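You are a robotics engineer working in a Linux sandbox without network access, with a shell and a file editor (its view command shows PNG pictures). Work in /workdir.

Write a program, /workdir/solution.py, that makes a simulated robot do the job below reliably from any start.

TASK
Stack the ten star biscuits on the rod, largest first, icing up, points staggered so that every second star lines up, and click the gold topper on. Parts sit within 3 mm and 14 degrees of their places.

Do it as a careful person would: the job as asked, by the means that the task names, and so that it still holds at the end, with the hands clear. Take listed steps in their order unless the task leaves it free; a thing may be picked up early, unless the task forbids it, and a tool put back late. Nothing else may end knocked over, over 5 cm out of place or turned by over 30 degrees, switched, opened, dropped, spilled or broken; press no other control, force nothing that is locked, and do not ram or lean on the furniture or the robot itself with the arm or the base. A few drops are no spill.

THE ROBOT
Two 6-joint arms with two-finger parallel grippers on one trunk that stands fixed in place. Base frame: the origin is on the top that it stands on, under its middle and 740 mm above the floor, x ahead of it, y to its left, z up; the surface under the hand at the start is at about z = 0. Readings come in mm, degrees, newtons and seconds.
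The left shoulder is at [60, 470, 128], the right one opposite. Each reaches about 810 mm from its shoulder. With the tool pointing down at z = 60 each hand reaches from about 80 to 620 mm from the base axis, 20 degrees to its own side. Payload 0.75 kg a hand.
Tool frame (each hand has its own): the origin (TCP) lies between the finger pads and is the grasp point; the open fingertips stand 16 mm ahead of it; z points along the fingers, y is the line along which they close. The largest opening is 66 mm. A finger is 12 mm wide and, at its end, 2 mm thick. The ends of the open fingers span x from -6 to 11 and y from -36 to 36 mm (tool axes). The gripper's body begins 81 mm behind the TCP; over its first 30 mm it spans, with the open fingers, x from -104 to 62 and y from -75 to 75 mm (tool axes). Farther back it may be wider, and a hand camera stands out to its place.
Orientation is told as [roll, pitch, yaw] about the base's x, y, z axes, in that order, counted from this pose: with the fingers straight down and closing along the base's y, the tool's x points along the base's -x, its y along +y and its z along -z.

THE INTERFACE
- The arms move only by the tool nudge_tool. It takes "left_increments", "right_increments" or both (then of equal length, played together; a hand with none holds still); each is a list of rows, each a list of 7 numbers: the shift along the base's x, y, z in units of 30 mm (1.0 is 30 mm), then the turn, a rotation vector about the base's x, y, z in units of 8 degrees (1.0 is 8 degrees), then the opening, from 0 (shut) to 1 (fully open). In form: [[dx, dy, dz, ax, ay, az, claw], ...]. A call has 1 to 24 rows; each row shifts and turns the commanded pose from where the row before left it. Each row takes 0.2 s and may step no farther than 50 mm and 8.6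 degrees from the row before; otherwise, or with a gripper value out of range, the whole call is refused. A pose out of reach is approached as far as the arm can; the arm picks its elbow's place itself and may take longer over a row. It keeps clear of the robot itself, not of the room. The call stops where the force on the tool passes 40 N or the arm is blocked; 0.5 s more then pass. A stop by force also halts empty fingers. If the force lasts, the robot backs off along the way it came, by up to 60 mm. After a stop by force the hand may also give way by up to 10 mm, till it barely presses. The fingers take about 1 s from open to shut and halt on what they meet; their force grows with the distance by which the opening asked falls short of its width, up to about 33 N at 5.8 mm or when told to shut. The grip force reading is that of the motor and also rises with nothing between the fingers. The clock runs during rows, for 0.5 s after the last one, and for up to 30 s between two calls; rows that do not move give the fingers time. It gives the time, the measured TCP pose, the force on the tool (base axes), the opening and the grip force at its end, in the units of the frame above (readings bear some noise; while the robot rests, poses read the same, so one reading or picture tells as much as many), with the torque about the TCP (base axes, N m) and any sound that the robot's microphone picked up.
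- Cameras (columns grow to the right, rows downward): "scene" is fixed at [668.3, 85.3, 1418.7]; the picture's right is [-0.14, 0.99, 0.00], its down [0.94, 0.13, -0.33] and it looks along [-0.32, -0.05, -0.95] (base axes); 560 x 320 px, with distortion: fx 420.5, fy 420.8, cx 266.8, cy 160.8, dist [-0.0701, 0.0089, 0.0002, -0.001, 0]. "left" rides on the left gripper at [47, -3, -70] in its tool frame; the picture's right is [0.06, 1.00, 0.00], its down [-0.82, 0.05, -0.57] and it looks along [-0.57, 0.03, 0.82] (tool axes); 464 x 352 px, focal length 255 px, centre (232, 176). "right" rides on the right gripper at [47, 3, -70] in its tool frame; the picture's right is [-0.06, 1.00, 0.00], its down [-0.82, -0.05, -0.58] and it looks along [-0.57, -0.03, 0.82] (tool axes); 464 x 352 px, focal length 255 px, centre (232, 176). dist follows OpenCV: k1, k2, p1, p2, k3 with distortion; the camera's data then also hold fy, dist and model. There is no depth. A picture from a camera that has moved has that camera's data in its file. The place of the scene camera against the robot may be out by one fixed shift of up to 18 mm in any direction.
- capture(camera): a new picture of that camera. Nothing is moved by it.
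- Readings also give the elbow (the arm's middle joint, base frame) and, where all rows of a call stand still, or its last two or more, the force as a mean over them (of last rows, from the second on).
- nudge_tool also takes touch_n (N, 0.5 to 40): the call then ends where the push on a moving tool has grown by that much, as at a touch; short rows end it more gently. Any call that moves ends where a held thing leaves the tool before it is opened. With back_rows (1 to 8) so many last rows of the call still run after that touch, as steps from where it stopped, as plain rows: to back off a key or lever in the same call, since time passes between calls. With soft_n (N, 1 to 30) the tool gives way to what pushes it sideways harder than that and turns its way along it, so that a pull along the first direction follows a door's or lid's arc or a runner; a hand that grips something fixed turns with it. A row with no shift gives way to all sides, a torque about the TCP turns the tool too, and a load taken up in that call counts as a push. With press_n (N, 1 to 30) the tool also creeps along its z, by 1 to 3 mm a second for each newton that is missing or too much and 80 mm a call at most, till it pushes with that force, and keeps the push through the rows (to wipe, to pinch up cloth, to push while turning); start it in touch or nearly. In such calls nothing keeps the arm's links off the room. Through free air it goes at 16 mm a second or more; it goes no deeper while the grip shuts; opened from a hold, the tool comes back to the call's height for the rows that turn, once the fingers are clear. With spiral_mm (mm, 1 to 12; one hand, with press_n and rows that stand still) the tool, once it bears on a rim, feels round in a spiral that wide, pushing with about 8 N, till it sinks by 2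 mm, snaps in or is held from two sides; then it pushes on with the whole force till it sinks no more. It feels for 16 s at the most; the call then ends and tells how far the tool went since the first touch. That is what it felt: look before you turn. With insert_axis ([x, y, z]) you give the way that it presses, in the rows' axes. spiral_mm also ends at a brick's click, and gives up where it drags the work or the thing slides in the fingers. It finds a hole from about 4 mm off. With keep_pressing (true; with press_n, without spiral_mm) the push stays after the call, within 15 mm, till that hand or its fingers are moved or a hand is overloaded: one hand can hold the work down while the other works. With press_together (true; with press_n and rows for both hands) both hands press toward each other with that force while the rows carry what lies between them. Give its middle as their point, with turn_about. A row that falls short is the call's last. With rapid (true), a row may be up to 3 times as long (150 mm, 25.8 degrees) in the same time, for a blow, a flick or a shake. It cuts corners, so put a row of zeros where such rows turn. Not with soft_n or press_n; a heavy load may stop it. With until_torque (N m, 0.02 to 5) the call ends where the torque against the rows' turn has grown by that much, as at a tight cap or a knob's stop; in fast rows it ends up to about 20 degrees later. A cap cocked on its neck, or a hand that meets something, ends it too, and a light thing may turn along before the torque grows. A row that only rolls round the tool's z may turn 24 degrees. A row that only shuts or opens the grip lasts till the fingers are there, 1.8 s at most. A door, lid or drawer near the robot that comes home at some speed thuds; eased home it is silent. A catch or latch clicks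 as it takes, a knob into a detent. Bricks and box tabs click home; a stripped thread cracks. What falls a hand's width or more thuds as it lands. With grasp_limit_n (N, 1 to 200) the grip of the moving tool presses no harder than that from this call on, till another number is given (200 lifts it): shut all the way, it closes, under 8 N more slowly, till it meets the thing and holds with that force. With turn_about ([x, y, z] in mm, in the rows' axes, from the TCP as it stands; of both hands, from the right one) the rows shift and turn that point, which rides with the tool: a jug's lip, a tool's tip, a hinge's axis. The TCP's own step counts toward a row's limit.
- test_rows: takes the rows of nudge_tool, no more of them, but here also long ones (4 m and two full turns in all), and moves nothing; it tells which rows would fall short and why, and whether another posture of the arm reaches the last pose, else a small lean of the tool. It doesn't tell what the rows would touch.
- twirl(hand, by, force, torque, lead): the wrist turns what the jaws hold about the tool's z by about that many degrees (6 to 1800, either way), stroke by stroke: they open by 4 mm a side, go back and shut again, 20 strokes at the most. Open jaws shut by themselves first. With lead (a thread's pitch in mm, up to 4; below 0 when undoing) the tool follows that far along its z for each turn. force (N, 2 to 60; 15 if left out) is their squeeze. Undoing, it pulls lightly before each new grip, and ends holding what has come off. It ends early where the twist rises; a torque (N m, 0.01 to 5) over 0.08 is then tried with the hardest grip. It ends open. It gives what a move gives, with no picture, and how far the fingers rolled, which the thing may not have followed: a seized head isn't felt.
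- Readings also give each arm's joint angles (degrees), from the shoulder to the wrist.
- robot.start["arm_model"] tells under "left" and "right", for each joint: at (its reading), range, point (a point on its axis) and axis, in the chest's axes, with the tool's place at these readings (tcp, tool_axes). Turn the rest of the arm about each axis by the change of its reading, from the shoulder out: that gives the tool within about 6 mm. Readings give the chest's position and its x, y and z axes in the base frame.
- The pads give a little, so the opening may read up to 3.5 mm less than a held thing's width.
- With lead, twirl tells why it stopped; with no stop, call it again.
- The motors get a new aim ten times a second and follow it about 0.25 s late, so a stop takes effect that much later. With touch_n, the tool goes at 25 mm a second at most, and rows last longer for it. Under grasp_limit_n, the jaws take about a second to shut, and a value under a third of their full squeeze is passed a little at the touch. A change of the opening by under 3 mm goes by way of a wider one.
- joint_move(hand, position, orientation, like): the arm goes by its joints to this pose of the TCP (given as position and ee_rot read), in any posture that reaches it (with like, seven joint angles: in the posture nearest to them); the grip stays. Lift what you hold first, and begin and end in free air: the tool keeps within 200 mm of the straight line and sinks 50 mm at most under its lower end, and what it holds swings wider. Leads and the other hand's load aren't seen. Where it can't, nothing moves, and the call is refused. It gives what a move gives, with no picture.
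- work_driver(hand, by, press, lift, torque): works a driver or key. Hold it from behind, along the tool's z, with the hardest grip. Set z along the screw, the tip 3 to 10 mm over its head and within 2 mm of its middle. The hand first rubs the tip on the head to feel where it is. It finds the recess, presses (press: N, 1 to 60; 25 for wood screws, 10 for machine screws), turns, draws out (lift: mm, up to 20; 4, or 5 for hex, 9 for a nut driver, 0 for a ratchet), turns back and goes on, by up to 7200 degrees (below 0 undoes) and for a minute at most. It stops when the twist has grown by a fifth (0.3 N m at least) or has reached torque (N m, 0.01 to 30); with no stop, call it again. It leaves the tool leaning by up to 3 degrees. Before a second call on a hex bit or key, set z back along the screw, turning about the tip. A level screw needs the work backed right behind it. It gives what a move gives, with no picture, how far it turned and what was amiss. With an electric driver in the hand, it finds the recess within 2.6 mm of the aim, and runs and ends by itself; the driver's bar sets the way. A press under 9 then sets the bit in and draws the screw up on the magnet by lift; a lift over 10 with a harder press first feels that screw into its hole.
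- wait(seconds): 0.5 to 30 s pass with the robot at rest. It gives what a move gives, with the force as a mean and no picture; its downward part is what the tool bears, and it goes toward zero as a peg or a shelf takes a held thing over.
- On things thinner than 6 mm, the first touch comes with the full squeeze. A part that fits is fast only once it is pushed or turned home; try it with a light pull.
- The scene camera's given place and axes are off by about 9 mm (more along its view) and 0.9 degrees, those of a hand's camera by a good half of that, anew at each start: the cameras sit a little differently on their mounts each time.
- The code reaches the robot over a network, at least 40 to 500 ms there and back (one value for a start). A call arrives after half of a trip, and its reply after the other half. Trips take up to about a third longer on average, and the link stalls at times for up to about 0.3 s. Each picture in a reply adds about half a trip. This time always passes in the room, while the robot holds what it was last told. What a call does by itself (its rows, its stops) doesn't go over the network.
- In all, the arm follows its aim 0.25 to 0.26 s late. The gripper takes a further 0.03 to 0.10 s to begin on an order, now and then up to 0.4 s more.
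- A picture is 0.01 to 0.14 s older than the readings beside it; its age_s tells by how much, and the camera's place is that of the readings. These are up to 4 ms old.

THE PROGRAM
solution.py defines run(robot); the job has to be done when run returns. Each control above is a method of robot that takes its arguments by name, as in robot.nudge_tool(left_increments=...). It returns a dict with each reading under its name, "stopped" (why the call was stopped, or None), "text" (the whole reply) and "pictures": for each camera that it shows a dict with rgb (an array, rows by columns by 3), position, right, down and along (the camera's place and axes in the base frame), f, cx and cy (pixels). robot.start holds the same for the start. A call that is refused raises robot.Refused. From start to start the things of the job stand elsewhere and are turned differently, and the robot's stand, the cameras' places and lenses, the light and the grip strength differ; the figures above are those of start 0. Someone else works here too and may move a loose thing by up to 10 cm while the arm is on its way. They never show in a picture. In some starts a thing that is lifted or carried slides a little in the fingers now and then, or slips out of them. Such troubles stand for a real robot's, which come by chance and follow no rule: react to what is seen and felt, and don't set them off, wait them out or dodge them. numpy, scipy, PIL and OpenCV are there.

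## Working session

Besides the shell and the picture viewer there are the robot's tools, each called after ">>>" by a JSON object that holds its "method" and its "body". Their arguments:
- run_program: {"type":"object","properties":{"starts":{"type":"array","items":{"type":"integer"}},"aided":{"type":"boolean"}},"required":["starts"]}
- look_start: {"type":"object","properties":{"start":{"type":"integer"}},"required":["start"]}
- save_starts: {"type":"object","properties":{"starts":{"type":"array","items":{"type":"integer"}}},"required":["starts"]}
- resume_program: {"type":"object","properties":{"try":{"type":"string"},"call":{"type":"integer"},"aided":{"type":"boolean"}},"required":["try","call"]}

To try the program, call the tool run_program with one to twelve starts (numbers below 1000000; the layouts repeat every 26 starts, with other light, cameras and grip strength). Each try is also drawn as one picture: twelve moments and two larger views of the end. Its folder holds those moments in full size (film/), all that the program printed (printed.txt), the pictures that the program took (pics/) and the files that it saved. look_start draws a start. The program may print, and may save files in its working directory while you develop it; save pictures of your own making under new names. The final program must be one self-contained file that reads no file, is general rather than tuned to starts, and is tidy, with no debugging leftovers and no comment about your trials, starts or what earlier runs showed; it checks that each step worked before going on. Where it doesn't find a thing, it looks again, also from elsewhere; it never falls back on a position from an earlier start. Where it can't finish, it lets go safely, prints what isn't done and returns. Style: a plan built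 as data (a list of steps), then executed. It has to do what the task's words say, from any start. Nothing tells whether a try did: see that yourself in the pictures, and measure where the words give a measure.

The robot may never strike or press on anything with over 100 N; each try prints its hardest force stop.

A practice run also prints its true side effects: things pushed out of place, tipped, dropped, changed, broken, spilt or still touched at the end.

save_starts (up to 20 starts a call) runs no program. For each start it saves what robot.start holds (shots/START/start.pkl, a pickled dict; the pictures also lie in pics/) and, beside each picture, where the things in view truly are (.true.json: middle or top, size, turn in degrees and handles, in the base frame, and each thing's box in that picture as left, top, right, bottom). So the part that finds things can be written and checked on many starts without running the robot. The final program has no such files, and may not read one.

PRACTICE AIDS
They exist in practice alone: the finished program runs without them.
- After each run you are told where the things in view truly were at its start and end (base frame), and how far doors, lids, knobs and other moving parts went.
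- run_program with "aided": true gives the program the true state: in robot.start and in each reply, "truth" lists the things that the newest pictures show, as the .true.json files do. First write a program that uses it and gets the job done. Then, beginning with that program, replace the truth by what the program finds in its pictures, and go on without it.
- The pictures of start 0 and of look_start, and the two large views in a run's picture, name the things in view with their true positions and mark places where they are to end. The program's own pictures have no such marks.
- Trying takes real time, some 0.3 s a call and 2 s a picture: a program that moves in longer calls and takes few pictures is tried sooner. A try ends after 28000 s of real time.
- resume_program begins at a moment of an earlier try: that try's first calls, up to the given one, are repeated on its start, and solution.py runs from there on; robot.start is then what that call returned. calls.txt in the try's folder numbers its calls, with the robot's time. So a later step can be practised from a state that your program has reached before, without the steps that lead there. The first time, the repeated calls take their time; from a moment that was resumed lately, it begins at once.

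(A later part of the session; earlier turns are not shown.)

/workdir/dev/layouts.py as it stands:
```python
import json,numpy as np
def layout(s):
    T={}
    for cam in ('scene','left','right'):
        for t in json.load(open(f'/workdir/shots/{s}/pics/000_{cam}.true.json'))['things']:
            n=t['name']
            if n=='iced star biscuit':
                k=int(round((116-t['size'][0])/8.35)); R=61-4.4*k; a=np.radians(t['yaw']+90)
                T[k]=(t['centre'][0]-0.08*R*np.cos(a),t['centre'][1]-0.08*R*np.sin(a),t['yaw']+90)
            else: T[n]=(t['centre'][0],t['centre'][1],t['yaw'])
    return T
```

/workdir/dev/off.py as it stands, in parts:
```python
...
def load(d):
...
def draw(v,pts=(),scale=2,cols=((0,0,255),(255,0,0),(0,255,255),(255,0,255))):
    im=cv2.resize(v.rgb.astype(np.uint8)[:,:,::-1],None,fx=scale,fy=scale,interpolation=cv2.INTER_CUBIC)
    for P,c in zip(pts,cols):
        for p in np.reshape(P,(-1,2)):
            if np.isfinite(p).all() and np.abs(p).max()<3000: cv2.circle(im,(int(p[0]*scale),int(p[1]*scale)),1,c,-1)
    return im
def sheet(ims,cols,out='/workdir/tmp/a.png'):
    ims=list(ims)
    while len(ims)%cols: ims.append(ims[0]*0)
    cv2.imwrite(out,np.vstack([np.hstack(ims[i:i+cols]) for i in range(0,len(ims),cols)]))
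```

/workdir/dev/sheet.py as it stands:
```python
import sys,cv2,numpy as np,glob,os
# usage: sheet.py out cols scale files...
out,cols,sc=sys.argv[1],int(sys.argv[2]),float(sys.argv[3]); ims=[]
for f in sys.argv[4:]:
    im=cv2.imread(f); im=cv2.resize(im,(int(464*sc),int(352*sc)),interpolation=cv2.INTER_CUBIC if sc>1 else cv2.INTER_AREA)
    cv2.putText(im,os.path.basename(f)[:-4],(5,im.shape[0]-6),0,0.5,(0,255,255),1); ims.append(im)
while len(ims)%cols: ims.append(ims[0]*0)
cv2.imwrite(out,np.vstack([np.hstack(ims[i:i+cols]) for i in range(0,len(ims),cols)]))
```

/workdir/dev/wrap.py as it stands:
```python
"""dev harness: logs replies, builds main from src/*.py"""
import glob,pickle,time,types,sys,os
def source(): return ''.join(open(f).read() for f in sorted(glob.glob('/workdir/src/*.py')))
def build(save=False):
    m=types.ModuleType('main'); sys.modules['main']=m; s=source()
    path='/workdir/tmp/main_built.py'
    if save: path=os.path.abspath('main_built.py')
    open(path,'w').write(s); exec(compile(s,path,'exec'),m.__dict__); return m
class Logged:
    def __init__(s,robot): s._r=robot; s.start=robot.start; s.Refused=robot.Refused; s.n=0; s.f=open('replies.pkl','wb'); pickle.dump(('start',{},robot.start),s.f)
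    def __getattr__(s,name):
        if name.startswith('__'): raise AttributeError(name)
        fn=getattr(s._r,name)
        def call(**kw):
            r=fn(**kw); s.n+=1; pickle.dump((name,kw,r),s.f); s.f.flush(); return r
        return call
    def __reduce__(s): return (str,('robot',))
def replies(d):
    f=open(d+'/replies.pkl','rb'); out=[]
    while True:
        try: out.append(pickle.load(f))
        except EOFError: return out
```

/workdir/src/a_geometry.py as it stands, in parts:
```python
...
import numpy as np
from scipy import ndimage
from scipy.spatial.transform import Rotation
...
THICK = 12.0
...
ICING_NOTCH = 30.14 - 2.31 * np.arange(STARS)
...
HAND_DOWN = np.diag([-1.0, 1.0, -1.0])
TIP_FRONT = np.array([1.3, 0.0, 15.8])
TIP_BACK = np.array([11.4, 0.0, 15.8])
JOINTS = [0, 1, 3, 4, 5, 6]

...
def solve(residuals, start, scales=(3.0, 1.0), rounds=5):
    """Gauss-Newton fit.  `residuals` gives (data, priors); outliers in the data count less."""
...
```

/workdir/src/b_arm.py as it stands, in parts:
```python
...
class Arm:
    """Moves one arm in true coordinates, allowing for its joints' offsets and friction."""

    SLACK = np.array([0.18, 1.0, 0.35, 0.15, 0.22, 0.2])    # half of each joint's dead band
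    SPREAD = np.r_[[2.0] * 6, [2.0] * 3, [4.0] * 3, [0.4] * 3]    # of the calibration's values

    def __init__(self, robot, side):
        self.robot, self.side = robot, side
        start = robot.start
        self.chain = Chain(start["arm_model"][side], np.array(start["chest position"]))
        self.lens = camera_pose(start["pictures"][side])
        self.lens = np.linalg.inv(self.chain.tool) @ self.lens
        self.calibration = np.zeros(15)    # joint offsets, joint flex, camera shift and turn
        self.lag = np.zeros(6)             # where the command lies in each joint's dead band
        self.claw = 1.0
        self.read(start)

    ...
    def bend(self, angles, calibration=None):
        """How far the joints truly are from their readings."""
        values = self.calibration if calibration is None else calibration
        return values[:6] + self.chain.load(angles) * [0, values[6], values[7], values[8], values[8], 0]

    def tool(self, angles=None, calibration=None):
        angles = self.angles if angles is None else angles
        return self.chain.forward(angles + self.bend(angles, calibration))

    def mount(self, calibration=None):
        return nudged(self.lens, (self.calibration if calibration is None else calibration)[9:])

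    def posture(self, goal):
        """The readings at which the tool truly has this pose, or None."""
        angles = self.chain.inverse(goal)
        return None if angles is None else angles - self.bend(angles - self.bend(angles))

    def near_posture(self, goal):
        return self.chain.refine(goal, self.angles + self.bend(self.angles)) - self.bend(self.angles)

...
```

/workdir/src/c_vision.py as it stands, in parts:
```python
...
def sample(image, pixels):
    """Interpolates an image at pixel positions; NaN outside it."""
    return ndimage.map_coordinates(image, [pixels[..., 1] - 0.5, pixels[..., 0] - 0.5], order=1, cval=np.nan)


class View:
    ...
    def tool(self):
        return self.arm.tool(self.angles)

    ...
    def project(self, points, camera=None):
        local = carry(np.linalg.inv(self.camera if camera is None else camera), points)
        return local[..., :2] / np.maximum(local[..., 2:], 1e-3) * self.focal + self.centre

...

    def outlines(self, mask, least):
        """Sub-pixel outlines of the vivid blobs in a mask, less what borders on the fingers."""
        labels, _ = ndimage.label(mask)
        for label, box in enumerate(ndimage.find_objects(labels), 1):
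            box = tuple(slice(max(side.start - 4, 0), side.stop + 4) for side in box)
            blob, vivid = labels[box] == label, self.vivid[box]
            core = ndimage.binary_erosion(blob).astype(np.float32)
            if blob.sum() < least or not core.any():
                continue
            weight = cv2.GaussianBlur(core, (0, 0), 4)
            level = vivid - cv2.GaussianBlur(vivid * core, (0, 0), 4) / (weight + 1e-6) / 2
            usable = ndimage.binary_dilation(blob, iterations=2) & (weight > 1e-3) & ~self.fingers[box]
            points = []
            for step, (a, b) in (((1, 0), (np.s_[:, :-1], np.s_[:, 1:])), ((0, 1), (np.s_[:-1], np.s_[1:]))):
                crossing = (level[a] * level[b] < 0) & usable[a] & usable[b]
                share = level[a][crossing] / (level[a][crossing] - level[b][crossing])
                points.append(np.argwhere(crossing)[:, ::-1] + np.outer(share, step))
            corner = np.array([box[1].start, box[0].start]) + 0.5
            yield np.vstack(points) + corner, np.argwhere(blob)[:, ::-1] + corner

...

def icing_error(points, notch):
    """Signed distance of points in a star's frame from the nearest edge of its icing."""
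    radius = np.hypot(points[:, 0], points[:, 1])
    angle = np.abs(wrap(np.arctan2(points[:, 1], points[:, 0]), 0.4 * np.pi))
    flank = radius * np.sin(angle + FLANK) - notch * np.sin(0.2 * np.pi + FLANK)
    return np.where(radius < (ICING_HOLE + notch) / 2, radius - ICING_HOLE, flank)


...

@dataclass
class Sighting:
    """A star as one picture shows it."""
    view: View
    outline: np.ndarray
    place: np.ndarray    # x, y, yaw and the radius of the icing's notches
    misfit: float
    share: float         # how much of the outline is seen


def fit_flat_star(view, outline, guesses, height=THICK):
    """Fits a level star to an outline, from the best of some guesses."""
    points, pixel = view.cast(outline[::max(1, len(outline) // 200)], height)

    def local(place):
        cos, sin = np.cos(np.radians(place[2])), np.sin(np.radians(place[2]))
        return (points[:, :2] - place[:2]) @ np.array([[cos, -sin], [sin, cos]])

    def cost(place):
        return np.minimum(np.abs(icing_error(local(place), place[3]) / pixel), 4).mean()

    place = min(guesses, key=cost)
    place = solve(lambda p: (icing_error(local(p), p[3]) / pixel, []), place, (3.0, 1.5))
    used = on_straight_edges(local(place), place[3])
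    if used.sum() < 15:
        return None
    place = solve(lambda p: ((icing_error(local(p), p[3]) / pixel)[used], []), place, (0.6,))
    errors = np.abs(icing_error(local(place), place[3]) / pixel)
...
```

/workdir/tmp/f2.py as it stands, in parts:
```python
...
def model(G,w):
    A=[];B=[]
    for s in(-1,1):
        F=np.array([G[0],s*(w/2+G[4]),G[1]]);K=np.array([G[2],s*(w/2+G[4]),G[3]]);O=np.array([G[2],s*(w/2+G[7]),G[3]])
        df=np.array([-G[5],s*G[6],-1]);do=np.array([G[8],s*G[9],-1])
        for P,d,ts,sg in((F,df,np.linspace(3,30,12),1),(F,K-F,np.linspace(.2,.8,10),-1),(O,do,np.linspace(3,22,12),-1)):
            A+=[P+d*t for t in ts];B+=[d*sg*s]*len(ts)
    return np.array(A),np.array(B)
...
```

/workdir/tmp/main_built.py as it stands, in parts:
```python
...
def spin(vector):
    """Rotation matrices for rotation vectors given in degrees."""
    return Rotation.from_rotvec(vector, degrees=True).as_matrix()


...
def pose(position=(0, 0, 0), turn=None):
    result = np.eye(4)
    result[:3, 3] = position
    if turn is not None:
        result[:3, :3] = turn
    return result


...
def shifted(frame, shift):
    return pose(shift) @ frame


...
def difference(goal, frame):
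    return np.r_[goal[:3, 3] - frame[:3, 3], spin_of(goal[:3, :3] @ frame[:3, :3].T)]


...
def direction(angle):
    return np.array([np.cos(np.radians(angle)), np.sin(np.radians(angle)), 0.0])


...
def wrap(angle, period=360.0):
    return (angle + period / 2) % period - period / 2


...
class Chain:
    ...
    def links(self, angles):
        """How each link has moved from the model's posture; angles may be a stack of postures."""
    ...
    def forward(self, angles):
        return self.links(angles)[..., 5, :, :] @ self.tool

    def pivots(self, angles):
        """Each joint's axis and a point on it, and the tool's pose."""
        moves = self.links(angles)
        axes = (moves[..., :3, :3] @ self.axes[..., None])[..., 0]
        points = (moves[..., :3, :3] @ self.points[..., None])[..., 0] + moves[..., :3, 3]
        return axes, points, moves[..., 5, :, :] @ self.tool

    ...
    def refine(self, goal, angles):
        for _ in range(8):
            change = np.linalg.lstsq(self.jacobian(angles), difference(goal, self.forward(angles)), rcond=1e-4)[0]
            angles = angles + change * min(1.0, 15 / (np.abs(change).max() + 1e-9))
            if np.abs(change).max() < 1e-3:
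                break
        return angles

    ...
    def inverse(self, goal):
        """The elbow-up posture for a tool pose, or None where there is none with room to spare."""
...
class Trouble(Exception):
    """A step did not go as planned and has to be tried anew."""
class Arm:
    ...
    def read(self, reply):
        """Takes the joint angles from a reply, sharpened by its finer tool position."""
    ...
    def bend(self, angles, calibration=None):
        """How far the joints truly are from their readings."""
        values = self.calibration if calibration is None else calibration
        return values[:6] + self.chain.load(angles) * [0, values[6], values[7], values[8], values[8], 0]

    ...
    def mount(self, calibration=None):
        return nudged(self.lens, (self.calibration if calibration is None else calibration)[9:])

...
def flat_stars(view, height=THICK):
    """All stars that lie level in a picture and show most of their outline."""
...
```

```bash
cd /workdir
cat > tmp/b1.py <<'E'
import sys; sys.path.insert(0,'dev')
from off import *
for s in (0,1,6,11):
    r,arms,views=load(f'runs/009_start{s}'); T=layout(s)
    for a in arms.values():
        E=[]
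        for v in [v for v in views if v.arm is a][:12]:
            for g in m.flat_stars(v):
                k=min(range(10),key=lambda k:np.hypot(*(g.place[:2]-T[k][:2]))+10*abs(g.place[3]-m.ICING_NOTCH[k]))
                E.append([k,*(g.place[:2]-T[k][:2]),m.wrap(g.place[2]-T[k][2],72),100*(g.place[3]/m.ICING_NOTCH[k]-1),g.misfit,g.share])
        E=np.array(E); print(s,a.side,len(E),np.bincount(E[:,0].astype(int),minlength=10),'min',E.min(0)[1:],'max',E.max(0)[1:])
E
python3 tmp/b1.py
```

```text
0 left 30 [0 6 4 2 5 1 3 2 4 3] min [-19.45 -31.81  -0.33  -3.38   0.08   0.75] max [15.84 -0.82  2.45 11.74  0.64  1.  ]
0 right 40 [4 2 0 5 1 5 7 5 4 7] min [-22.04 -26.66 -21.95 -75.67   0.07   0.7 ] max [25.88 40.59  5.24  7.29  0.67  1.  ]
1 left 34 [0 4 3 3 4 3 5 2 5 5] min [-39.77  -2.89  -4.78 -11.68   0.1    0.7 ] max [39.81 44.34 -0.35  9.81  0.75  1.  ]
1 right 23 [4 1 0 6 0 3 3 3 2 1] min [-16.24   0.13  -0.08  -3.62   0.12   0.7 ] max [10.16 38.68  2.13 17.2   0.79  1.  ]
6 left 27 [0 5 6 1 3 1 3 0 6 2] min [-20.8   -5.13  -2.76  -5.45   0.09   0.7 ] max [ 8.26 28.58 -0.79  3.13  0.6   1.  ]
6 right 33 [4 2 3 5 0 5 6 4 1 3] min [-24.35 -46.98  -3.26 -10.92   0.09   0.7 ] max [10.2  11.24  1.67  4.3   0.85  1.  ]
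11 left 27 [0 5 3 2 5 1 5 1 5 0] min [-52.43 -49.48 -10.87  -9.32   0.17   0.7 ] max [16.63 45.29 -6.33  6.7   0.87  1.  ]
11 right 29 [4 1 0 5 1 3 3 4 3 5] min [-16.94 -51.65  -6.77  -7.53   0.08   0.8 ] max [30.95  6.7  -2.83 10.    0.81  1.  ]
```

```bash
cd /workdir && python3 - <<'E'
import re
s=open('src/a_geometry.py').read()
s=s.replace('''TIP_FRONT = np.array([1.3, 0.0, 15.8])
TIP_BACK = np.array([11.4, 0.0, 15.8])
''','''TIP_FRONT = np.array([-1.3, 0.0, 17.2])    # the corners of a fingertip
TIP_BACK = np.array([8.7, 0.0, 17.2])
''')
open('src/a_geometry.py','w').write(s)
s=open('src/c_vision.py').read()
s=s.replace('''    def outlines(self''','''    def edges(self, image, points, tangents, reach, camera=None):
        """Seeks the steepest rise of an image across the projected edges of a model."""
        pixels = self.project(points, camera)
        along = self.project(points + 0.01 * tangents, camera) - pixels
        normals = along[:, ::-1] * [-1, 1] / (np.linalg.norm(along, axis=1)[:, None] + 1e-12)
        offsets = np.arange(-reach - 1, reach + 1.1, 0.5)
        profiles = sample(cv2.GaussianBlur(image, (0, 0), 0.7), pixels[:, None] + normals[:, None] * offsets[:, None])
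        rises = np.nan_to_num(profiles[:, 3:] - profiles[:, :-3])
        best = np.clip(rises.argmax(1), 1, rises.shape[1] - 2)
        before, rise, after = (rises[np.arange(len(best)), best + step] for step in (-1, 0, 1))
        offset = offsets[best] + 0.75 + 0.25 * (after - before) / np.maximum(2 * rise - before - after, 1e-6)
        peak = (rise >= before) & (rise >= after)
        return Edges(self, pixels + normals * np.where(peak, offset, 0)[:, None], normals, rise * peak)

    def outlines(self''')
s=s.replace('''def icing_error(''','''@dataclass
class Edges:
    """Where the edges of a model were found in a picture, and how strong they are."""
    view: View
    pixels: np.ndarray
    normals: np.ndarray
    strength: np.ndarray

    def errors(self, points, camera=None):
        return ((self.view.project(points, camera) - self.pixels) * self.normals).sum(1)


def finger_outline(width):
    """Points and tangents on the outline of both fingers, as the hand's camera sees it."""
    points, tangents = [], []
    for side in (-1, 1):
        inner, outer = np.array([0, side * width / 2, 0]), np.array([0, side * (width / 2 + 1.47), 0])
        for corner, way, spots, sense in (
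                (TIP_FRONT + inner, [-0.35, 0.1 * side, -1], np.linspace(3, 30, 12), 1),
                (TIP_FRONT + inner, [1, 0, 0], np.linspace(2, 8, 10), -1),
                (TIP_BACK + outer, [0.2, 0.45 * side, -1], np.linspace(3, 22, 12), -1)):
            points.append(corner + np.outer(spots, way))
            tangents.append(np.outer(np.full(len(spots), sense * side), way))
    return np.vstack(points), np.vstack(tangents)


def icing_error(''')
open('src/c_vision.py','w').write(s)
E
cat > src/d_calibration.py <<'E'


# ---------------------------------------------------------------- calibration

def find_fingers(arm, views):
    """Places the camera on its mount by the fingers' outline; returns the misfit of a calibration."""
    image = np.percentile([view.rgb.max(-1) for view in views], 70, axis=0)
    points, tangents = finger_outline(np.mean([view.width for view in views]))
    for reach in (25, 8, 3):
        edges = views[0].edges(image, points, tangents, reach, arm.mount())

        def errors(calibration):
            return edges.errors(points, arm.mount(calibration))[edges.strength > 10] / 0.4

        arm.calibration[9:] = solve(lambda mount: (errors(np.r_[np.zeros(9), mount]), mount / Arm.SPREAD[9:]),
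                                    arm.calibration[9:], (reach, 1.5))
    if (np.abs(errors(arm.calibration)) < 2).sum() < 0.7 * len(points):
        raise Trouble(f"the {arm.side} camera does not show the fingers")
    return errors


def group(sightings, reach):
    """Sorts sightings into lists that show the same star, the most alike first."""
    places = np.array([sighting.place for sighting in sightings])
    gaps = places[:, None] - places[None]
    sizes = np.log(places[:, 3])
    unlike = np.sqrt((gaps[..., :2] ** 2).sum(-1) + (4 * wrap(gaps[..., 2], 72)) ** 2
                     + (200 * (sizes[:, None] - sizes[None])) ** 2)
    views = np.array([id(sighting.view) for sighting in sightings])
    unlike[views[:, None] == views[None]] = 1e4
    labels = fcluster(linkage(unlike[np.triu_indices(len(places), 1)], "average"), reach, "distance")
    return [[s for s, own in zip(sightings, labels) if own == label] for label in np.unique(labels)]


def adjust(arms, finger_errors, groups, notches=None):
    """Fits the arms' calibrations so that all sightings of a star agree, with its size if given."""
    sightings = [sighting for members in groups for sighting in members]
    star = np.repeat(np.arange(len(groups)), [len(members) for members in groups])
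    first = np.array([groups[index][0].place[2] for index in star])
    fifths = np.exp(0.4j * np.pi * np.arange(5))
    rays = []
    for sighting, yaw in zip(sightings, first):
        x, y, own, notch = sighting.place
        corners = x + 1j * y + 1.3 * notch * np.exp(1j * np.radians(yaw + wrap(own - yaw, 72))) * fifths
        view = sighting.view
        rays.append(view.rays(view.project(np.c_[corners.real, corners.imag, np.full(5, THICK)])))
    rays = np.array(rays)
    angles = np.array([sighting.view.angles for sighting in sightings])
    owner = np.array([arms.index(sighting.view.arm) for sighting in sightings])
    members = star == np.arange(len(groups))[:, None]

    def cast(values):
        cameras = np.zeros((len(sightings), 4, 4))
        for index, (arm, calibration) in enumerate(zip(arms, values.reshape(len(arms), -1))):
            cameras[owner == index] = arm.tool(angles[owner == index], calibration) @ arm.mount(calibration)
        lines = rays @ cameras[:, :3, :3].transpose(0, 2, 1)
        depth = (THICK - cameras[:, 2, 3:]) / lines[..., 2]
        points = cameras[:, None, :3, 3] + lines * depth[..., None]
        corners = points[..., 0] + 1j * points[..., 1]
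        return corners, corners.mean(1), (corners / fifths).mean(1), depth.mean(1) / 250

    def residuals(values):
        corners, middle, arrow, pixel = cast(values)
        weights = members / pixel ** 2
        weights /= weights.sum(1)[:, None]
        mean = weights @ arrow
        if notches is not None:
            mean *= 1.3 * np.array(notches) / np.abs(mean)
        errors = np.r_[(middle - (weights @ middle)[star]) / np.hypot(0.3 * pixel, 0.3),
                       (arrow - mean[star]) / (0.15 * pixel + 0.004 * np.abs(arrow))]
        calibrations = values.reshape(len(arms), -1)
        fingers = [misfit(calibration) for misfit, calibration in zip(finger_errors, calibrations)]
        return np.r_[errors.real, errors.imag, np.concatenate(fingers)], (calibrations / Arm.SPREAD).ravel()

    values = solve(residuals, np.concatenate([arm.calibration for arm in arms]),
                   (40, 10, 3) if notches is None else (2,), 3)
    for arm, calibration in zip(arms, values.reshape(len(arms), -1)):
        arm.calibration = calibration
    _, middle, arrow, _ = cast(values)
    for sighting, centre, pointer in zip(sightings, middle, arrow):
        guess = np.array([centre.real, centre.imag, np.angle(pointer, deg=True), abs(pointer) / 1.3])
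        sighting.place = (fit_flat_star(sighting.view, sighting.outline, [guess]) or sighting).place
    return residuals(values)[0]
E
sed -i 's/^from scipy import ndimage/from scipy import ndimage\nfrom scipy.cluster.hierarchy import fcluster, linkage/' src/a_geometry.py
cat > tmp/b2.py <<'E'
import sys,time; sys.path.insert(0,'dev')
from off import *
for s in (0,1,6,11):
    r,arms,views=load(f'runs/009_start{s}'); T=layout(s); arms=list(arms.values()); t=time.time()
    views=[v for v in views if v.width>60]
    F=[m.find_fingers(a,[v for v in views if v.arm is a]) for a in arms]
    S=[g for v in views for g in m.flat_stars(v)]
    for a,f in zip(arms,F):
        for reach in (55,30):
            G=m.group([g for g in S if g.view.arm is a],reach); e=m.adjust([a],[f],G); print(a.side,len(G),np.percentile(np.abs(e[:-68]),[50,90,100]),end='; ')
    for reach in (60,15):
        G=m.group(S,reach); e=m.adjust(arms,F,G); print(len(G),np.percentile(np.abs(e[:-136]),[50,90,100]))
    P=np.array([np.median([g.place for g in M],0) for M in G]); kk=(30.14-P[:,3])/2.31; print(np.sort(kk))
    G=[M for M,k in zip(G,kk) if abs(k-round(k))<.3 and len(M)>1]; K=[int(round(k)) for k in kk if abs(k-round(k))<.3][:len(G)]
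    K=[int(round((30.14-np.median([g.place[3] for g in M]))/2.31)) for M in G]
    e=m.adjust(arms,F,G,m.ICING_NOTCH[K]); n=sum(len(M) for M in G); print(np.abs(e[:4*n]).reshape(4,-1).mean(1),time.time()-t)
    for a in arms: print(a.calibration)
    print(np.array([[k,len(M),*(np.median([g.place[:2] for g in M],0)-T[k][:2]),np.median([m.wrap(g.place[2]-T[k][2],72) for g in M]),np.median([g.place[3] for g in M])-m.ICING_NOTCH[k],np.std([g.place[:2] for g in M],0).max()] for k,M in zip(K,G)]).T)
    pickle.dump([a.calibration for a in arms],open(f'tmp/cal{s}.pkl','wb'))
E
python3 tmp/b2.py
```

```text
left 9 [0.23 0.74 1.39]; left 9 [0.21 0.67 1.32]; right 11 [0.29 0.89 1.81]; right 10 [0.25 0.85 1.52]; 11 [0.25 0.85 1.53]
11 [0.25 0.85 1.53]
[-0.13  0.98  2.04  2.96  4.03  5.03  5.98  7.01  7.97  8.91  9.87]
[0.41 0.4  0.52 0.31] 7.084757328033447
[ 0.22 -0.2  -0.17 -0.84  1.19 -1.28  0.15  1.53 -1.39 -2.66  0.55 -1.94  0.35  0.08 -0.41]
[-0.43 -0.67  0.29  1.62  1.19  3.69  0.05  0.4   0.57  2.7   1.54 -7.16  0.25 -0.28 -0.3 ]
[[ 5.    1.    6.    3.    2.    8.    7.    0.    4.    9.  ]
 [ 6.    8.   10.    7.    5.    8.    7.    4.    6.   10.  ]
 [-5.22 -4.89 -5.11 -5.05 -6.38 -5.83 -5.86 -4.22 -5.72 -5.33]
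 [ 0.68  1.37  2.2   1.14  0.39  1.45  1.74  0.61  2.01  1.91]
 [ 0.21  0.59  0.07  0.12  0.57  0.5  -0.15  0.43 -0.35  0.43]
 [-0.07  0.04  0.02  0.07 -0.08  0.07 -0.03  0.27 -0.07  0.21]
 [ 0.37  0.51  0.41  0.24  0.44  0.24  0.52  0.47  0.28  0.28]]
left 10 [0.32 1.33 4.43]; left 9 [0.35 1.3  4.22]; right 8 [0.17 0.79 1.66]; right 8 [0.17 0.76 1.43]; 10 [0.36 1.37 4.55]
11 [0.35 1.29 4.61]
[0.01 0.98 2.01 3.   4.03 4.96 6.   7.04 7.58 7.97 8.95]
[0.99 0.35 0.7  0.27] 6.601074934005737
[-0.1  -0.53  0.78  2.66 -2.68  1.54  0.56  0.22 -1.36 -2.41 -1.21  2.46  0.07 -0.39 -0.26]
[-0.15 -0.93  0.84 -0.77  0.7   1.77  0.89 -0.56  1.23  5.05  2.72  6.51 -0.02 -0.17 -0.18]
[[ 9.    2.    1.    8.    0.    5.    6.    7.    4.    3.  ]
 [ 6.    4.    5.    6.    4.    6.    8.    5.    5.    9.  ]
 [ 1.17  1.58  0.29 -0.61 -3.67 -0.05 -0.99 -1.54  1.56 -1.96]
 [-4.92 -7.38 -3.64 -5.29 -2.9  -3.24 -5.25 -3.02 -4.85 -5.15]
 [-0.57 -0.4  -0.33 -0.18 -0.69 -0.79 -0.4  -0.74 -0.22 -0.71]
 [ 0.1  -0.03  0.03  0.08 -0.03  0.09 -0.01 -0.09 -0.08 -0.01]
 [ 1.29  0.79  0.82  0.79  0.69  0.78  0.52  1.12  0.29  0.49]]
left 8 [0.17 0.62 1.11]; left 8 [0.15 0.61 1.11]; right 9 [0.21 0.9  2.25]; right 9 [0.21 0.85 2.28]; 10 [0.26 0.87 2.33]
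10 [0.27 0.88 2.34]
[-0.01  1.    2.01  2.98  4.05  4.97  6.01  7.04  8.03  8.82]
[0.55 0.32 0.47 0.34] 6.8023107051849365
[-0.73  0.12 -0.65  0.75 -0.73  1.8   0.02  0.69  0.26 -4.91  3.93 -1.33  0.05  0.56  0.34]
[ 0.71  0.03 -0.23 -0.9  -3.16 -0.4  -0.12  0.23  0.38  5.46 -2.   -4.06 -0.03  0.36  0.18]
[[ 0.    7.    1.    5.    4.    9.    3.    2.    6.    8.  ]
 [ 4.    5.    7.    7.    4.    6.    6.    9.    9.    8.  ]
 [10.63 10.87  5.58  9.83  4.17  7.3   8.96  7.45  8.86  5.62]
 [-1.42  0.43  2.4   1.65  0.1  -1.3   0.23  3.49  1.94  0.55]
 [ 0.77  0.6   0.04  0.94  0.15  1.04  0.84  0.09  0.03  0.36]
 [ 0.02 -0.08  0.    0.07 -0.11  0.41  0.03 -0.02 -0.03 -0.06]
 [ 0.2   0.38  0.28  0.42  0.24  0.54  0.59  0.34  0.73  0.41]]
left 13 [0.25 0.85 1.42]; left 9 [0.26 0.79 1.59]; right 9 [0.27 0.76 1.51]; right 9 [0.2  0.73 1.64]; 10 [0.3  1.07 2.46]
10 [0.3  1.06 2.47]
[-0.06  0.99  1.93  2.97  3.99  4.97  5.97  7.01  7.91  8.81]
[0.56 0.39 0.59 0.51] 6.303912162780762
[-1.41 -0.47 -0.35  3.94  0.8   6.96  0.71  0.72 -0.42 -5.73  3.5  -6.06  0.28 -0.22 -0.27]
[ 0.56 -0.65  0.86 -0.36 -1.75 -4.65  0.76 -0.83  0.77 -2.43 -2.18  4.06 -0.35  0.17  0.25]
[[ 4.    0.    1.    8.    9.    7.    5.    6.    2.    3.  ]
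 [ 6.    5.    7.    8.    7.    5.    4.    8.    4.    7.  ]
 [-1.46  2.35 -1.38 -1.42  0.89  2.07  1.09 -1.04 -2.47  0.06]
 [-0.31  0.78 -1.78 -0.62  1.33 -1.84 -0.09 -0.27 -2.55  1.61]
 [ 0.02  0.44  0.04  0.67  0.14  0.46  0.4  -0.01 -0.17  0.16]
 [ 0.    0.12  0.02  0.2   0.45 -0.03  0.06  0.05  0.15  0.04]
 [ 0.66  0.25  0.35  0.51  0.88  0.38  0.45  0.52  0.53  0.39]]
```

```bash
cd /workdir && cat > tmp/b3.py <<'E'
import sys,time; sys.path.insert(0,'dev')
from off import *
from scipy.optimize import least_squares
DATA=[]
for s in (0,1,6,11):
    r,arms,views=load(f'runs/009_start{s}'); T=layout(s); arms=list(arms.values())
    views=[v for v in views if v.width>60]
    F=[m.find_fingers(a,[v for v in views if v.arm is a]) for a in arms]
    for a,c,f in zip(arms,pickle.load(open(f'tmp/cal{s}.pkl','rb')),F):
        a.calibration=c; O=[]
        for v in views:
            if v.arm is not a: continue
            for g in m.flat_stars(v):
                k=min(range(10),key=lambda k:np.hypot(*(g.place[:2]-T[k][:2])))
                if abs(g.place[3]-m.ICING_NOTCH[k])>.7 or g.share<.8: continue
                an=T[k][2]+72*np.arange(5); an2=an+m.wrap(g.place[2]-T[k][2],72)
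                P=np.array([[*(g.place[:2]+1.3*g.place[3]*m.direction(x)[:2]),12] for x in an2])
                O.append((v.angles,k,v.rays(v.project(P))[:,:2]))
        DATA.append((s,a,f,np.array([o[0] for o in O]),np.array([o[1] for o in O]),np.array([o[2] for o in O]),T))
groups=dict(off=(6,3.),flex=(3,2.),mount=(6,None),base=(3,5.),btilt=(2,.5),links=(3,3.),focal=(1,.01),k1=(1,.03),gain=(6,.02),sag=(3,2.),twist=(4,.5))
def fit(D,use):
    s,a,f,Q,K,U,T=D; sl={};n=0;sp=[]
    for g,(c,w) in groups.items():
        sl[g]=slice(n,n+c);n+=c;sp+=list(m.Arm.SPREAD[9:]) if w is None else [w if g in use else 1e-6]*c
    sp=np.array(sp+[.35,.35,.35]*10);T0=np.array([T[k] for k in range(10)])
    act=sp>1e-5
    def res(z):
        x=np.zeros(len(sp));x[act]=z*sp[act];g={k:x[v] for k,v in sl.items()};L=T0+x[n:].reshape(10,3)
        cal=np.r_[g['off'],g['flex'],g['mount']];q=Q+a.bend(Q,cal)+(Q-Q.mean(0))*g['gain']
        ld=a.chain.load(Q); q=q+np.tanh(ld/.01)*np.r_[0,0,0,g['sag']]
        mv=a.chain.links(q);tool=mv[:,5]@a.chain.tool;ax,pts,_=a.chain.pivots(q)
        tool[:,:3,3]+=g['links'][0]*(pts[:,2]-pts[:,1])/306+g['links'][1]*(pts[:,4]-pts[:,2])/300+g['links'][2]*np.cross(ax[:,1],[0,0,1])
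        for i,(j,l) in enumerate(((0,1),(2,3),(3,4),(4,5))):
            if 'twist' in use:
                w=np.cross(ax[:,j],ax[:,l]);Rm=m.spin(w*g['twist'][i]);tool[:,:3,3]=pts[:,l]+(Rm@(tool[:,:3,3]-pts[:,l])[...,None])[...,0];tool[:,:3,:3]=Rm@tool[:,:3,:3]
        B=m.pose(a.chain.shoulder+g['base'],m.spin([*g['btilt'],0]))@m.pose(-a.chain.shoulder)
        cam=np.linalg.inv(B@tool@a.mount(cal));an=np.radians(L[K,2:]+72*np.arange(5));rr=1.3*m.ICING_NOTCH[K][:,None]
        P=np.stack([L[K,:1]+rr*np.cos(an),L[K,1:2]+rr*np.sin(an),an*0+12],-1);c=P@cam[:,:3,:3].transpose(0,2,1)+cam[:,None,:3,3]
        u=c[...,:2]/c[...,2:];u=u*(1+g['focal']+g['k1']*(u**2).sum(-1,keepdims=True));e=(u-U)*255
        res.e=e;res.g=g
        return np.r_[e.ravel()/.6,f(cal),z]
    r=least_squares(res,np.zeros(act.sum()));res(r.x);return np.sqrt((res.e.mean(1)**2).mean()),res.g
if __name__=='__main__':
  for extra in ([],['base'],['btilt'],['links'],['focal'],['k1'],['gain'],['sag'],['twist']):
    o=[fit(D,['off','flex']+extra) for D in DATA];print(extra,np.array([x[0] for x in o]))
    print('   ',[x[1][extra[0] if extra else 'off'].round(3).tolist() for x in o][:4])
E
time python3 tmp/b3.py
```

```text
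[] [0.41 0.33 0.59 0.3  0.25 0.82 0.38 0.28]
    [[-0.04, 1.04, -2.218, -0.883, 1.63, -1.246], [-0.909, 0.077, -0.811, 1.617, 1.355, 3.714], [-0.471, -1.856, 2.512, 2.59, -3.092, 1.479], [0.043, 0.02, -0.732, -0.807, 0.937, 1.785]]
['base'] [0.15 0.22 0.34 0.24 0.17 0.25 0.22 0.17]
    [[5.184, -0.127, 2.585], [4.885, -0.122, 0.026], [-4.028, 4.234, 4.676], [2.998, 0.642, -0.932]]
['btilt'] [0.24 0.29 0.56 0.27 0.24 0.7  0.35 0.25]
    [[-0.107, -1.093], [0.211, -0.413], [0.746, 0.288], [0.172, -0.459]]
['links'] [0.3  0.26 0.51 0.27 0.22 0.79 0.36 0.28]
    [[2.832, 3.162, 0.8], [3.001, 2.863, 1.611], [-3.95, 0.504, -0.955], [0.989, 4.328, -1.46]]
['focal'] [0.37 0.32 0.57 0.29 0.25 0.79 0.37 0.28]
    [[-0.007], [-0.005], [0.007], [-0.003]]
['k1'] [0.39 0.31 0.58 0.3  0.24 0.81 0.38 0.29]
    [[-0.006], [-0.006], [0.004], [0.0]]
['gain'] [0.3  0.26 0.36 0.26 0.21 0.77 0.29 0.28]
    [[-0.006, -0.021, -0.0, -0.002, 0.001, 0.003], [-0.005, -0.014, -0.002, -0.008, -0.006, -0.0], [0.009, 0.001, -0.004, 0.001, -0.009, -0.0], [-0.005, -0.014, 0.0, 0.002, 0.002, -0.0]]
['sag'] [0.36 0.31 0.55 0.29 0.22 0.8  0.35 0.26]
    [[-0.004, -0.118, 0.241], [-0.007, -0.107, -0.251], [0.098, 0.201, -0.166], [-0.048, -0.018, -0.167]]
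['twist'] [0.34 0.3  0.57 0.27 0.23 0.82 0.39 0.27]
    [[0.368, 0.356, 0.104, -0.389], [0.23, -0.16, -0.044, -0.368], [0.085, 0.179, 0.242, -0.398], [-0.1, 0.263, -0.051, 0.07]]
real	1m10.601s
user	1m52.763s
sys	0m0.607s
```

```bash
cd /workdir && cat > tmp/b4.py <<'E'
import os; os.environ['OMP_NUM_THREADS']='1'
__name__='x'; exec(open('tmp/b3.py').read())
groups['base']=(3,8.);groups['off']=(6,4.)
o=[fit(D,['off','flex','base']) for D in DATA]
for D,x in zip(DATA,o):
    a=D[1];g=x[1];q=a.chain.zero;cal=np.r_[g['off'],g['flex'],g['mount']]
    print(round(x[0],2),g['off'],g['flex'],g['base'],'tcp err at start',m.difference(a.tool(q,cal),a.chain.forward(q))+np.r_[g['base'],0,0,0])
print('noflex',np.array([fit(D,['off','base'])[0] for D in DATA]))
for extra in (['btilt'],['links'],['focal'],['gain'],['sag'],['twist']):
    o=[fit(D,['off','flex','base']+extra) for D in DATA];print(extra,np.array([x[0] for x in o]))
    print('   ',[x[1][extra[0]].round(3).tolist() for x in o][:4])
E
time python3 tmp/b4.py
```

```text
0.15 [ 0.29  0.43 -0.36 -0.82  1.09 -1.26] [-0.51  1.79 -1.38] [ 5.2  -0.12  2.61] tcp err at start [ 3.24  3.34  0.28  1.64  0.22 -1.43]
0.22 [-0.56 -0.78  0.54  1.62  1.15  3.7 ] [ 0.35 -0.12  0.69] [ 4.91 -0.13  0.01] tcp err at start [-0.4  -4.46  2.24  0.11  1.87 -3.99]
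0.34 [-0.5   0.23  0.45  2.63 -3.02  1.54] [-0.33  1.35 -1.66] [-4.05  4.24  4.74] tcp err at start [-0.26 -6.12  0.1  -3.26 -0.09  1.36]
0.24 [ 0.22 -0.53  0.01 -0.76  0.86  1.76] [ 0.47  0.52 -0.13] [ 3.02  0.66 -1.01] tcp err at start [-1.13 -0.72  0.32 -0.79  0.65 -1.48]
0.17 [-0.15  0.27 -0.14  0.77 -1.08  1.81] [-0.01  0.11  1.14] [-3.2   0.76  2.55] tcp err at start [-1.61 -3.75  1.17 -1.18  0.03  1.95]
0.25 [ 0.22  0.36 -0.2  -0.89 -3.38 -0.42] [-0.37  0.53  0.94] [-11.56   1.16   2.4 ] tcp err at start [-4.3  11.22  1.33  2.36 -2.35  0.46]
0.21 [-1.08  0.22 -0.71  3.92  0.64  6.96] [-0.28  1.35 -0.51] [0.87 4.23 3.43] tcp err at start [-4.24 -0.63  4.73 -2.48  2.65  6.68]
0.17 [ 0.13 -0.27  0.35 -0.34 -1.73 -4.7 ] [0.18 0.11 0.  ] [-4.07  0.79  0.97] tcp err at start [-1.8   5.3   0.66  1.2  -0.96  4.7 ]
noflex [0.17 0.23 0.35 0.26 0.21 0.28 0.23 0.17]
['btilt'] [0.14 0.2  0.3  0.24 0.14 0.23 0.18 0.16]
    [[0.155, -0.01], [0.191, 0.305], [-0.094, -0.451], [0.08, -0.083]]
['links'] [0.15 0.21 0.33 0.21 0.15 0.19 0.19 0.16]
    [[0.205, 1.115, 0.841], [-0.359, 1.315, 0.776], [-0.98, 1.351, -2.457], [-0.101, 2.705, 0.716]]
['focal'] [0.15 0.21 0.34 0.23 0.16 0.24 0.21 0.17]
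    [[0.002], [0.003], [0.003], [-0.002]]
['gain'] [0.14 0.18 0.31 0.21 0.14 0.21 0.16 0.16]
    [[0.0, -0.007, 0.0, 0.002, 0.0, 0.001], [0.001, 0.0, -0.001, -0.007, -0.006, -0.001], [0.003, -0.0, -0.002, 0.003, -0.004, -0.003], [-0.002, -0.012, 0.001, 0.002, 0.004, -0.001]]
['sag'] [0.15 0.17 0.33 0.22 0.14 0.21 0.19 0.14]
    [[0.003, 0.007, 0.013], [0.076, 0.048, -0.344], [0.009, 0.058, -0.05], [0.015, 0.029, -0.291]]
['twist'] [0.15 0.18 0.32 0.18 0.16 0.2  0.2  0.15]
    [[-0.045, 0.072, -0.018, -0.148], [0.098, -0.14, -0.001, -0.21], [-0.006, 0.168, 0.085, -0.074], [-0.032, 0.15, -0.059, 0.363]]
real	0m48.777s
user	0m48.346s
sys	0m0.332s
```

```bash
cd /workdir && python3 - <<'E'
s=open('src/b_arm.py').read()
s=s.replace('''    SPREAD = np.r_[[2.0] * 6, [2.0] * 3, [4.0] * 3, [0.4] * 3]    # of the calibration's values
''','''    SPREAD = np.repeat([0.6, 3.0, 1.0, 5.0, 4.0, 0.35], 3)    # of the calibration's values
''')
s=s.replace('''np.zeros(15)    # joint offsets, joint flex, camera shift and turn''','''np.zeros(18)    # joint offsets and flex, the arm's shift, the camera's shift and turn''')
s=s.replace('''        return self.chain.forward(angles + self.bend(angles, calibration))''','''        values = self.calibration if calibration is None else calibration
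        return shifted(self.chain.forward(angles + self.bend(angles, values)), values[9:12])''')
s=s.replace("else calibration)[9:])","else calibration)[12:])")
s=s.replace("self.chain.inverse(goal)","self.chain.inverse(shifted(goal, -self.calibration[9:12]))")
s=s.replace('''        return self.chain.refine(goal, self.angles + self.bend(self.angles)) - self.bend(self.angles)''','''        angles = self.chain.refine(shifted(goal, -self.calibration[9:12]), self.angles + self.bend(self.angles))
        return angles - self.bend(angles - self.bend(angles))''')
open('src/b_arm.py','w').write(s)
s=open('src/d_calibration.py').read()
s=s.replace('''        arm.calibration[9:] = solve(lambda mount: (errors(np.r_[np.zeros(9), mount]), mount / Arm.SPREAD[9:]),
                                    arm.calibration[9:], (reach, 1.5))''','''        arm.calibration[12:] = solve(lambda mount: (errors(np.r_[np.zeros(12), mount]), mount / Arm.SPREAD[12:]),
                                     arm.calibration[12:], (reach, 1.5))''')
open('src/d_calibration.py','w').write(s)
E
python3 tmp/b2.py | grep -v "^left"; python3 dev/sheet.py tmp/a.png 3 1.1 $(ls runs/006_start0/pics/*_right.png | tail -9)
```

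```text
11 [0.25 0.85 1.7 ]
[-0.13  0.97  2.01  2.95  4.01  5.02  5.98  7.    7.96  8.9   9.87]
[0.41 0.37 0.52 0.3 ] 8.944157123565674
[ 0.07  0.03  0.04 -0.82  1.06 -1.28 -0.    1.03 -0.65 -1.36  0.17  1.89 -2.67  0.53 -1.92  0.33  0.09 -0.41]
[-0.26 -0.56  0.25  1.62  1.19  3.7  -0.03  0.43  0.56  1.36 -0.17  0.35  2.71  1.55 -7.16  0.26 -0.28 -0.3 ]
[[ 5.    1.    6.    3.    2.    8.    7.    0.    4.    9.  ]
 [ 6.    8.   10.    7.    5.    8.    7.    4.    6.   10.  ]
 [-4.26 -5.13 -5.05 -4.13 -7.06 -5.73 -5.29 -3.02 -6.27 -4.92]
 [ 1.38  1.84  3.34  2.15  1.01  2.25  2.32  1.67  2.44  2.89]
 [ 0.39  0.73  0.21  0.32  0.73  0.69  0.09  0.59 -0.26  0.6 ]
 [-0.07  0.03  0.01  0.07 -0.02  0.07 -0.03  0.26 -0.04  0.2 ]
 [ 0.35  0.47  0.41  0.29  0.3   0.25  0.51  0.46  0.28  0.31]]
11 [0.28 1.15 2.91]
[-0.03  0.9   1.94  2.95  3.96  4.94  5.96  7.02  7.55  7.94  8.92]
[0.77 0.33 0.71 0.27] 9.33021593093872
[-0.07  0.18  0.63  2.64 -2.95  1.55 -0.24  0.54 -1.09 -0.32  1.56  4.1  -2.48 -1.2   2.44  0.07 -0.33 -0.26]
[-0.12 -0.51  0.26 -0.77  0.78  1.79  0.37  0.37  0.38  0.32 -1.56  0.27  5.04  2.7   6.49 -0.03 -0.17 -0.19]
[[ 9.    2.    1.    8.    0.    5.    6.    7.    4.    3.  ]
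 [ 6.    4.    5.    6.    4.    6.    8.    5.    5.    9.  ]
 [ 2.21  3.3   0.85  1.05 -2.58  0.06  0.08 -0.96  2.86 -0.98]
 [-4.51 -6.22 -3.72 -4.53 -3.66 -3.54 -5.23 -3.24 -3.78 -5.71]
 [-0.49 -0.45 -0.3  -0.14 -0.71 -0.73 -0.4  -0.67 -0.23 -0.7 ]
 [ 0.16  0.06  0.17  0.11  0.04  0.11  0.03 -0.07  0.05  0.05]
 [ 0.86  0.7   0.82  0.61  0.44  0.52  0.47  0.61  0.47  0.47]]
10 [0.22 0.81 2.49]
[-0.02  1.    2.03  3.    4.03  4.98  6.02  7.03  8.02  8.83]
[0.48 0.29 0.43 0.32] 9.908028364181519
[-0.35  0.35 -0.36  0.77 -0.97  1.79 -0.14  0.39  0.71  2.86 -0.42  2.2  -4.88  3.85 -1.3   0.01  0.53  0.32]
[ 0.34  0.09 -0.09 -0.89 -3.25 -0.42 -0.03  0.08  0.68 -2.86  0.42  0.93  5.47 -1.95 -4.04 -0.    0.36  0.19]
[[ 0.    7.    1.    5.    4.    9.    3.    2.    6.    8.  ]
 [ 4.    5.    7.    7.    4.    6.    6.    9.    9.    8.  ]
 [ 8.7   8.01  7.06  7.87  6.42  7.19  7.85  7.69  8.23  6.98]
 [-1.11 -0.21  0.07 -0.12 -1.   -1.61 -0.89  0.06 -0.28 -0.94]
 [ 0.41  0.27 -0.33  0.57 -0.22  0.66  0.5  -0.37 -0.3  -0.04]
 [ 0.04 -0.07  0.01  0.05 -0.06  0.4   0.01 -0.07 -0.05 -0.05]
 [ 0.17  0.24  0.16  0.4   0.29  0.52  0.64  0.26  0.75  0.41]]
10 [0.24 0.79 1.93]
[-0.11  0.91  1.87  2.93  3.94  4.94  5.95  6.99  7.88  8.8 ]
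[0.48 0.43 0.47 0.49] 9.433560609817505
[-0.92  0.21 -0.3   3.92  0.52  6.94  0.05  0.61  0.01  3.89  0.23  4.22 -5.8   3.43 -6.06  0.24 -0.18 -0.28]
[ 0.02 -0.24  0.47 -0.36 -1.73 -4.67  0.38 -0.16  0.34 -3.89 -0.23  1.07 -2.43 -2.14  4.06 -0.34  0.17  0.26]
[[ 4.    0.    1.    8.    9.    7.    5.    6.    2.    3.  ]
 [ 6.    5.    7.    8.    7.    5.    4.    8.    4.    7.  ]
 [ 1.37  0.14  1.31  1.27 -0.28  1.33  0.26  0.92  2.54  0.32]
 [-4.32 -1.58 -3.98 -3.89 -2.46 -1.47 -1.75 -4.17 -5.13 -2.92]
 [-0.5  -0.11 -0.44  0.1  -0.44 -0.07 -0.08 -0.55 -0.66 -0.39]
 [ 0.04  0.16  0.11  0.22  0.45 -0.02  0.06  0.06  0.23  0.03]
 [ 0.38  0.19  0.34  0.35  0.8   0.47  0.17  0.55  0.29  0.31]]
```

View /workdir/tmp/a.png

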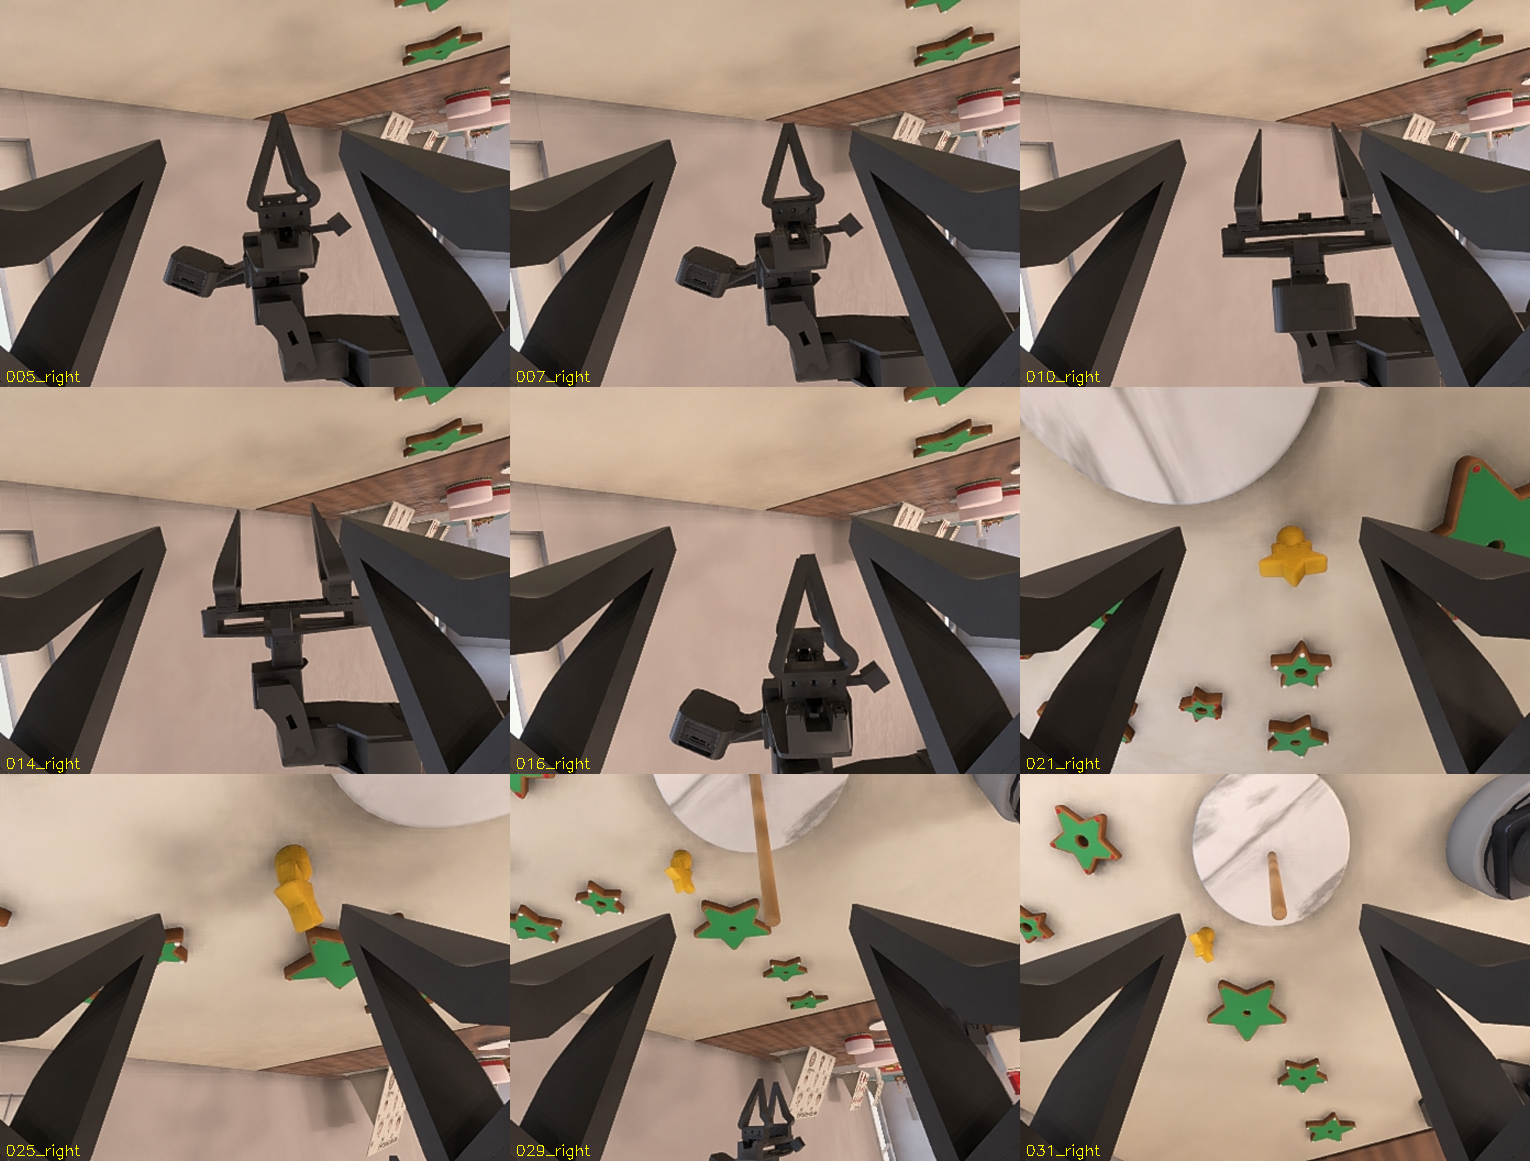

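```bash
cd /workdir && cat > tmp/z.py <<'E'
import cv2,numpy as np
a=cv2.imread('runs/006_start0/pics/021_right.png')[110:200,200:290];b=cv2.imread('runs/006_start0/pics/025_right.png')[58:148,228:318];c=cv2.imread('runs/006_start0/pics/029_right.png')[100:145,212:257];d=cv2.imread('runs/006_start0/pics/031_right.png')[100:145,212:257]
cv2.imwrite('tmp/a.png',np.hstack([cv2.resize(x,(400,400),interpolation=cv2.INTER_CUBIC) for x in(a,b,c,d)]))
E
python3 tmp/z.py
```

```text
(no output)
```

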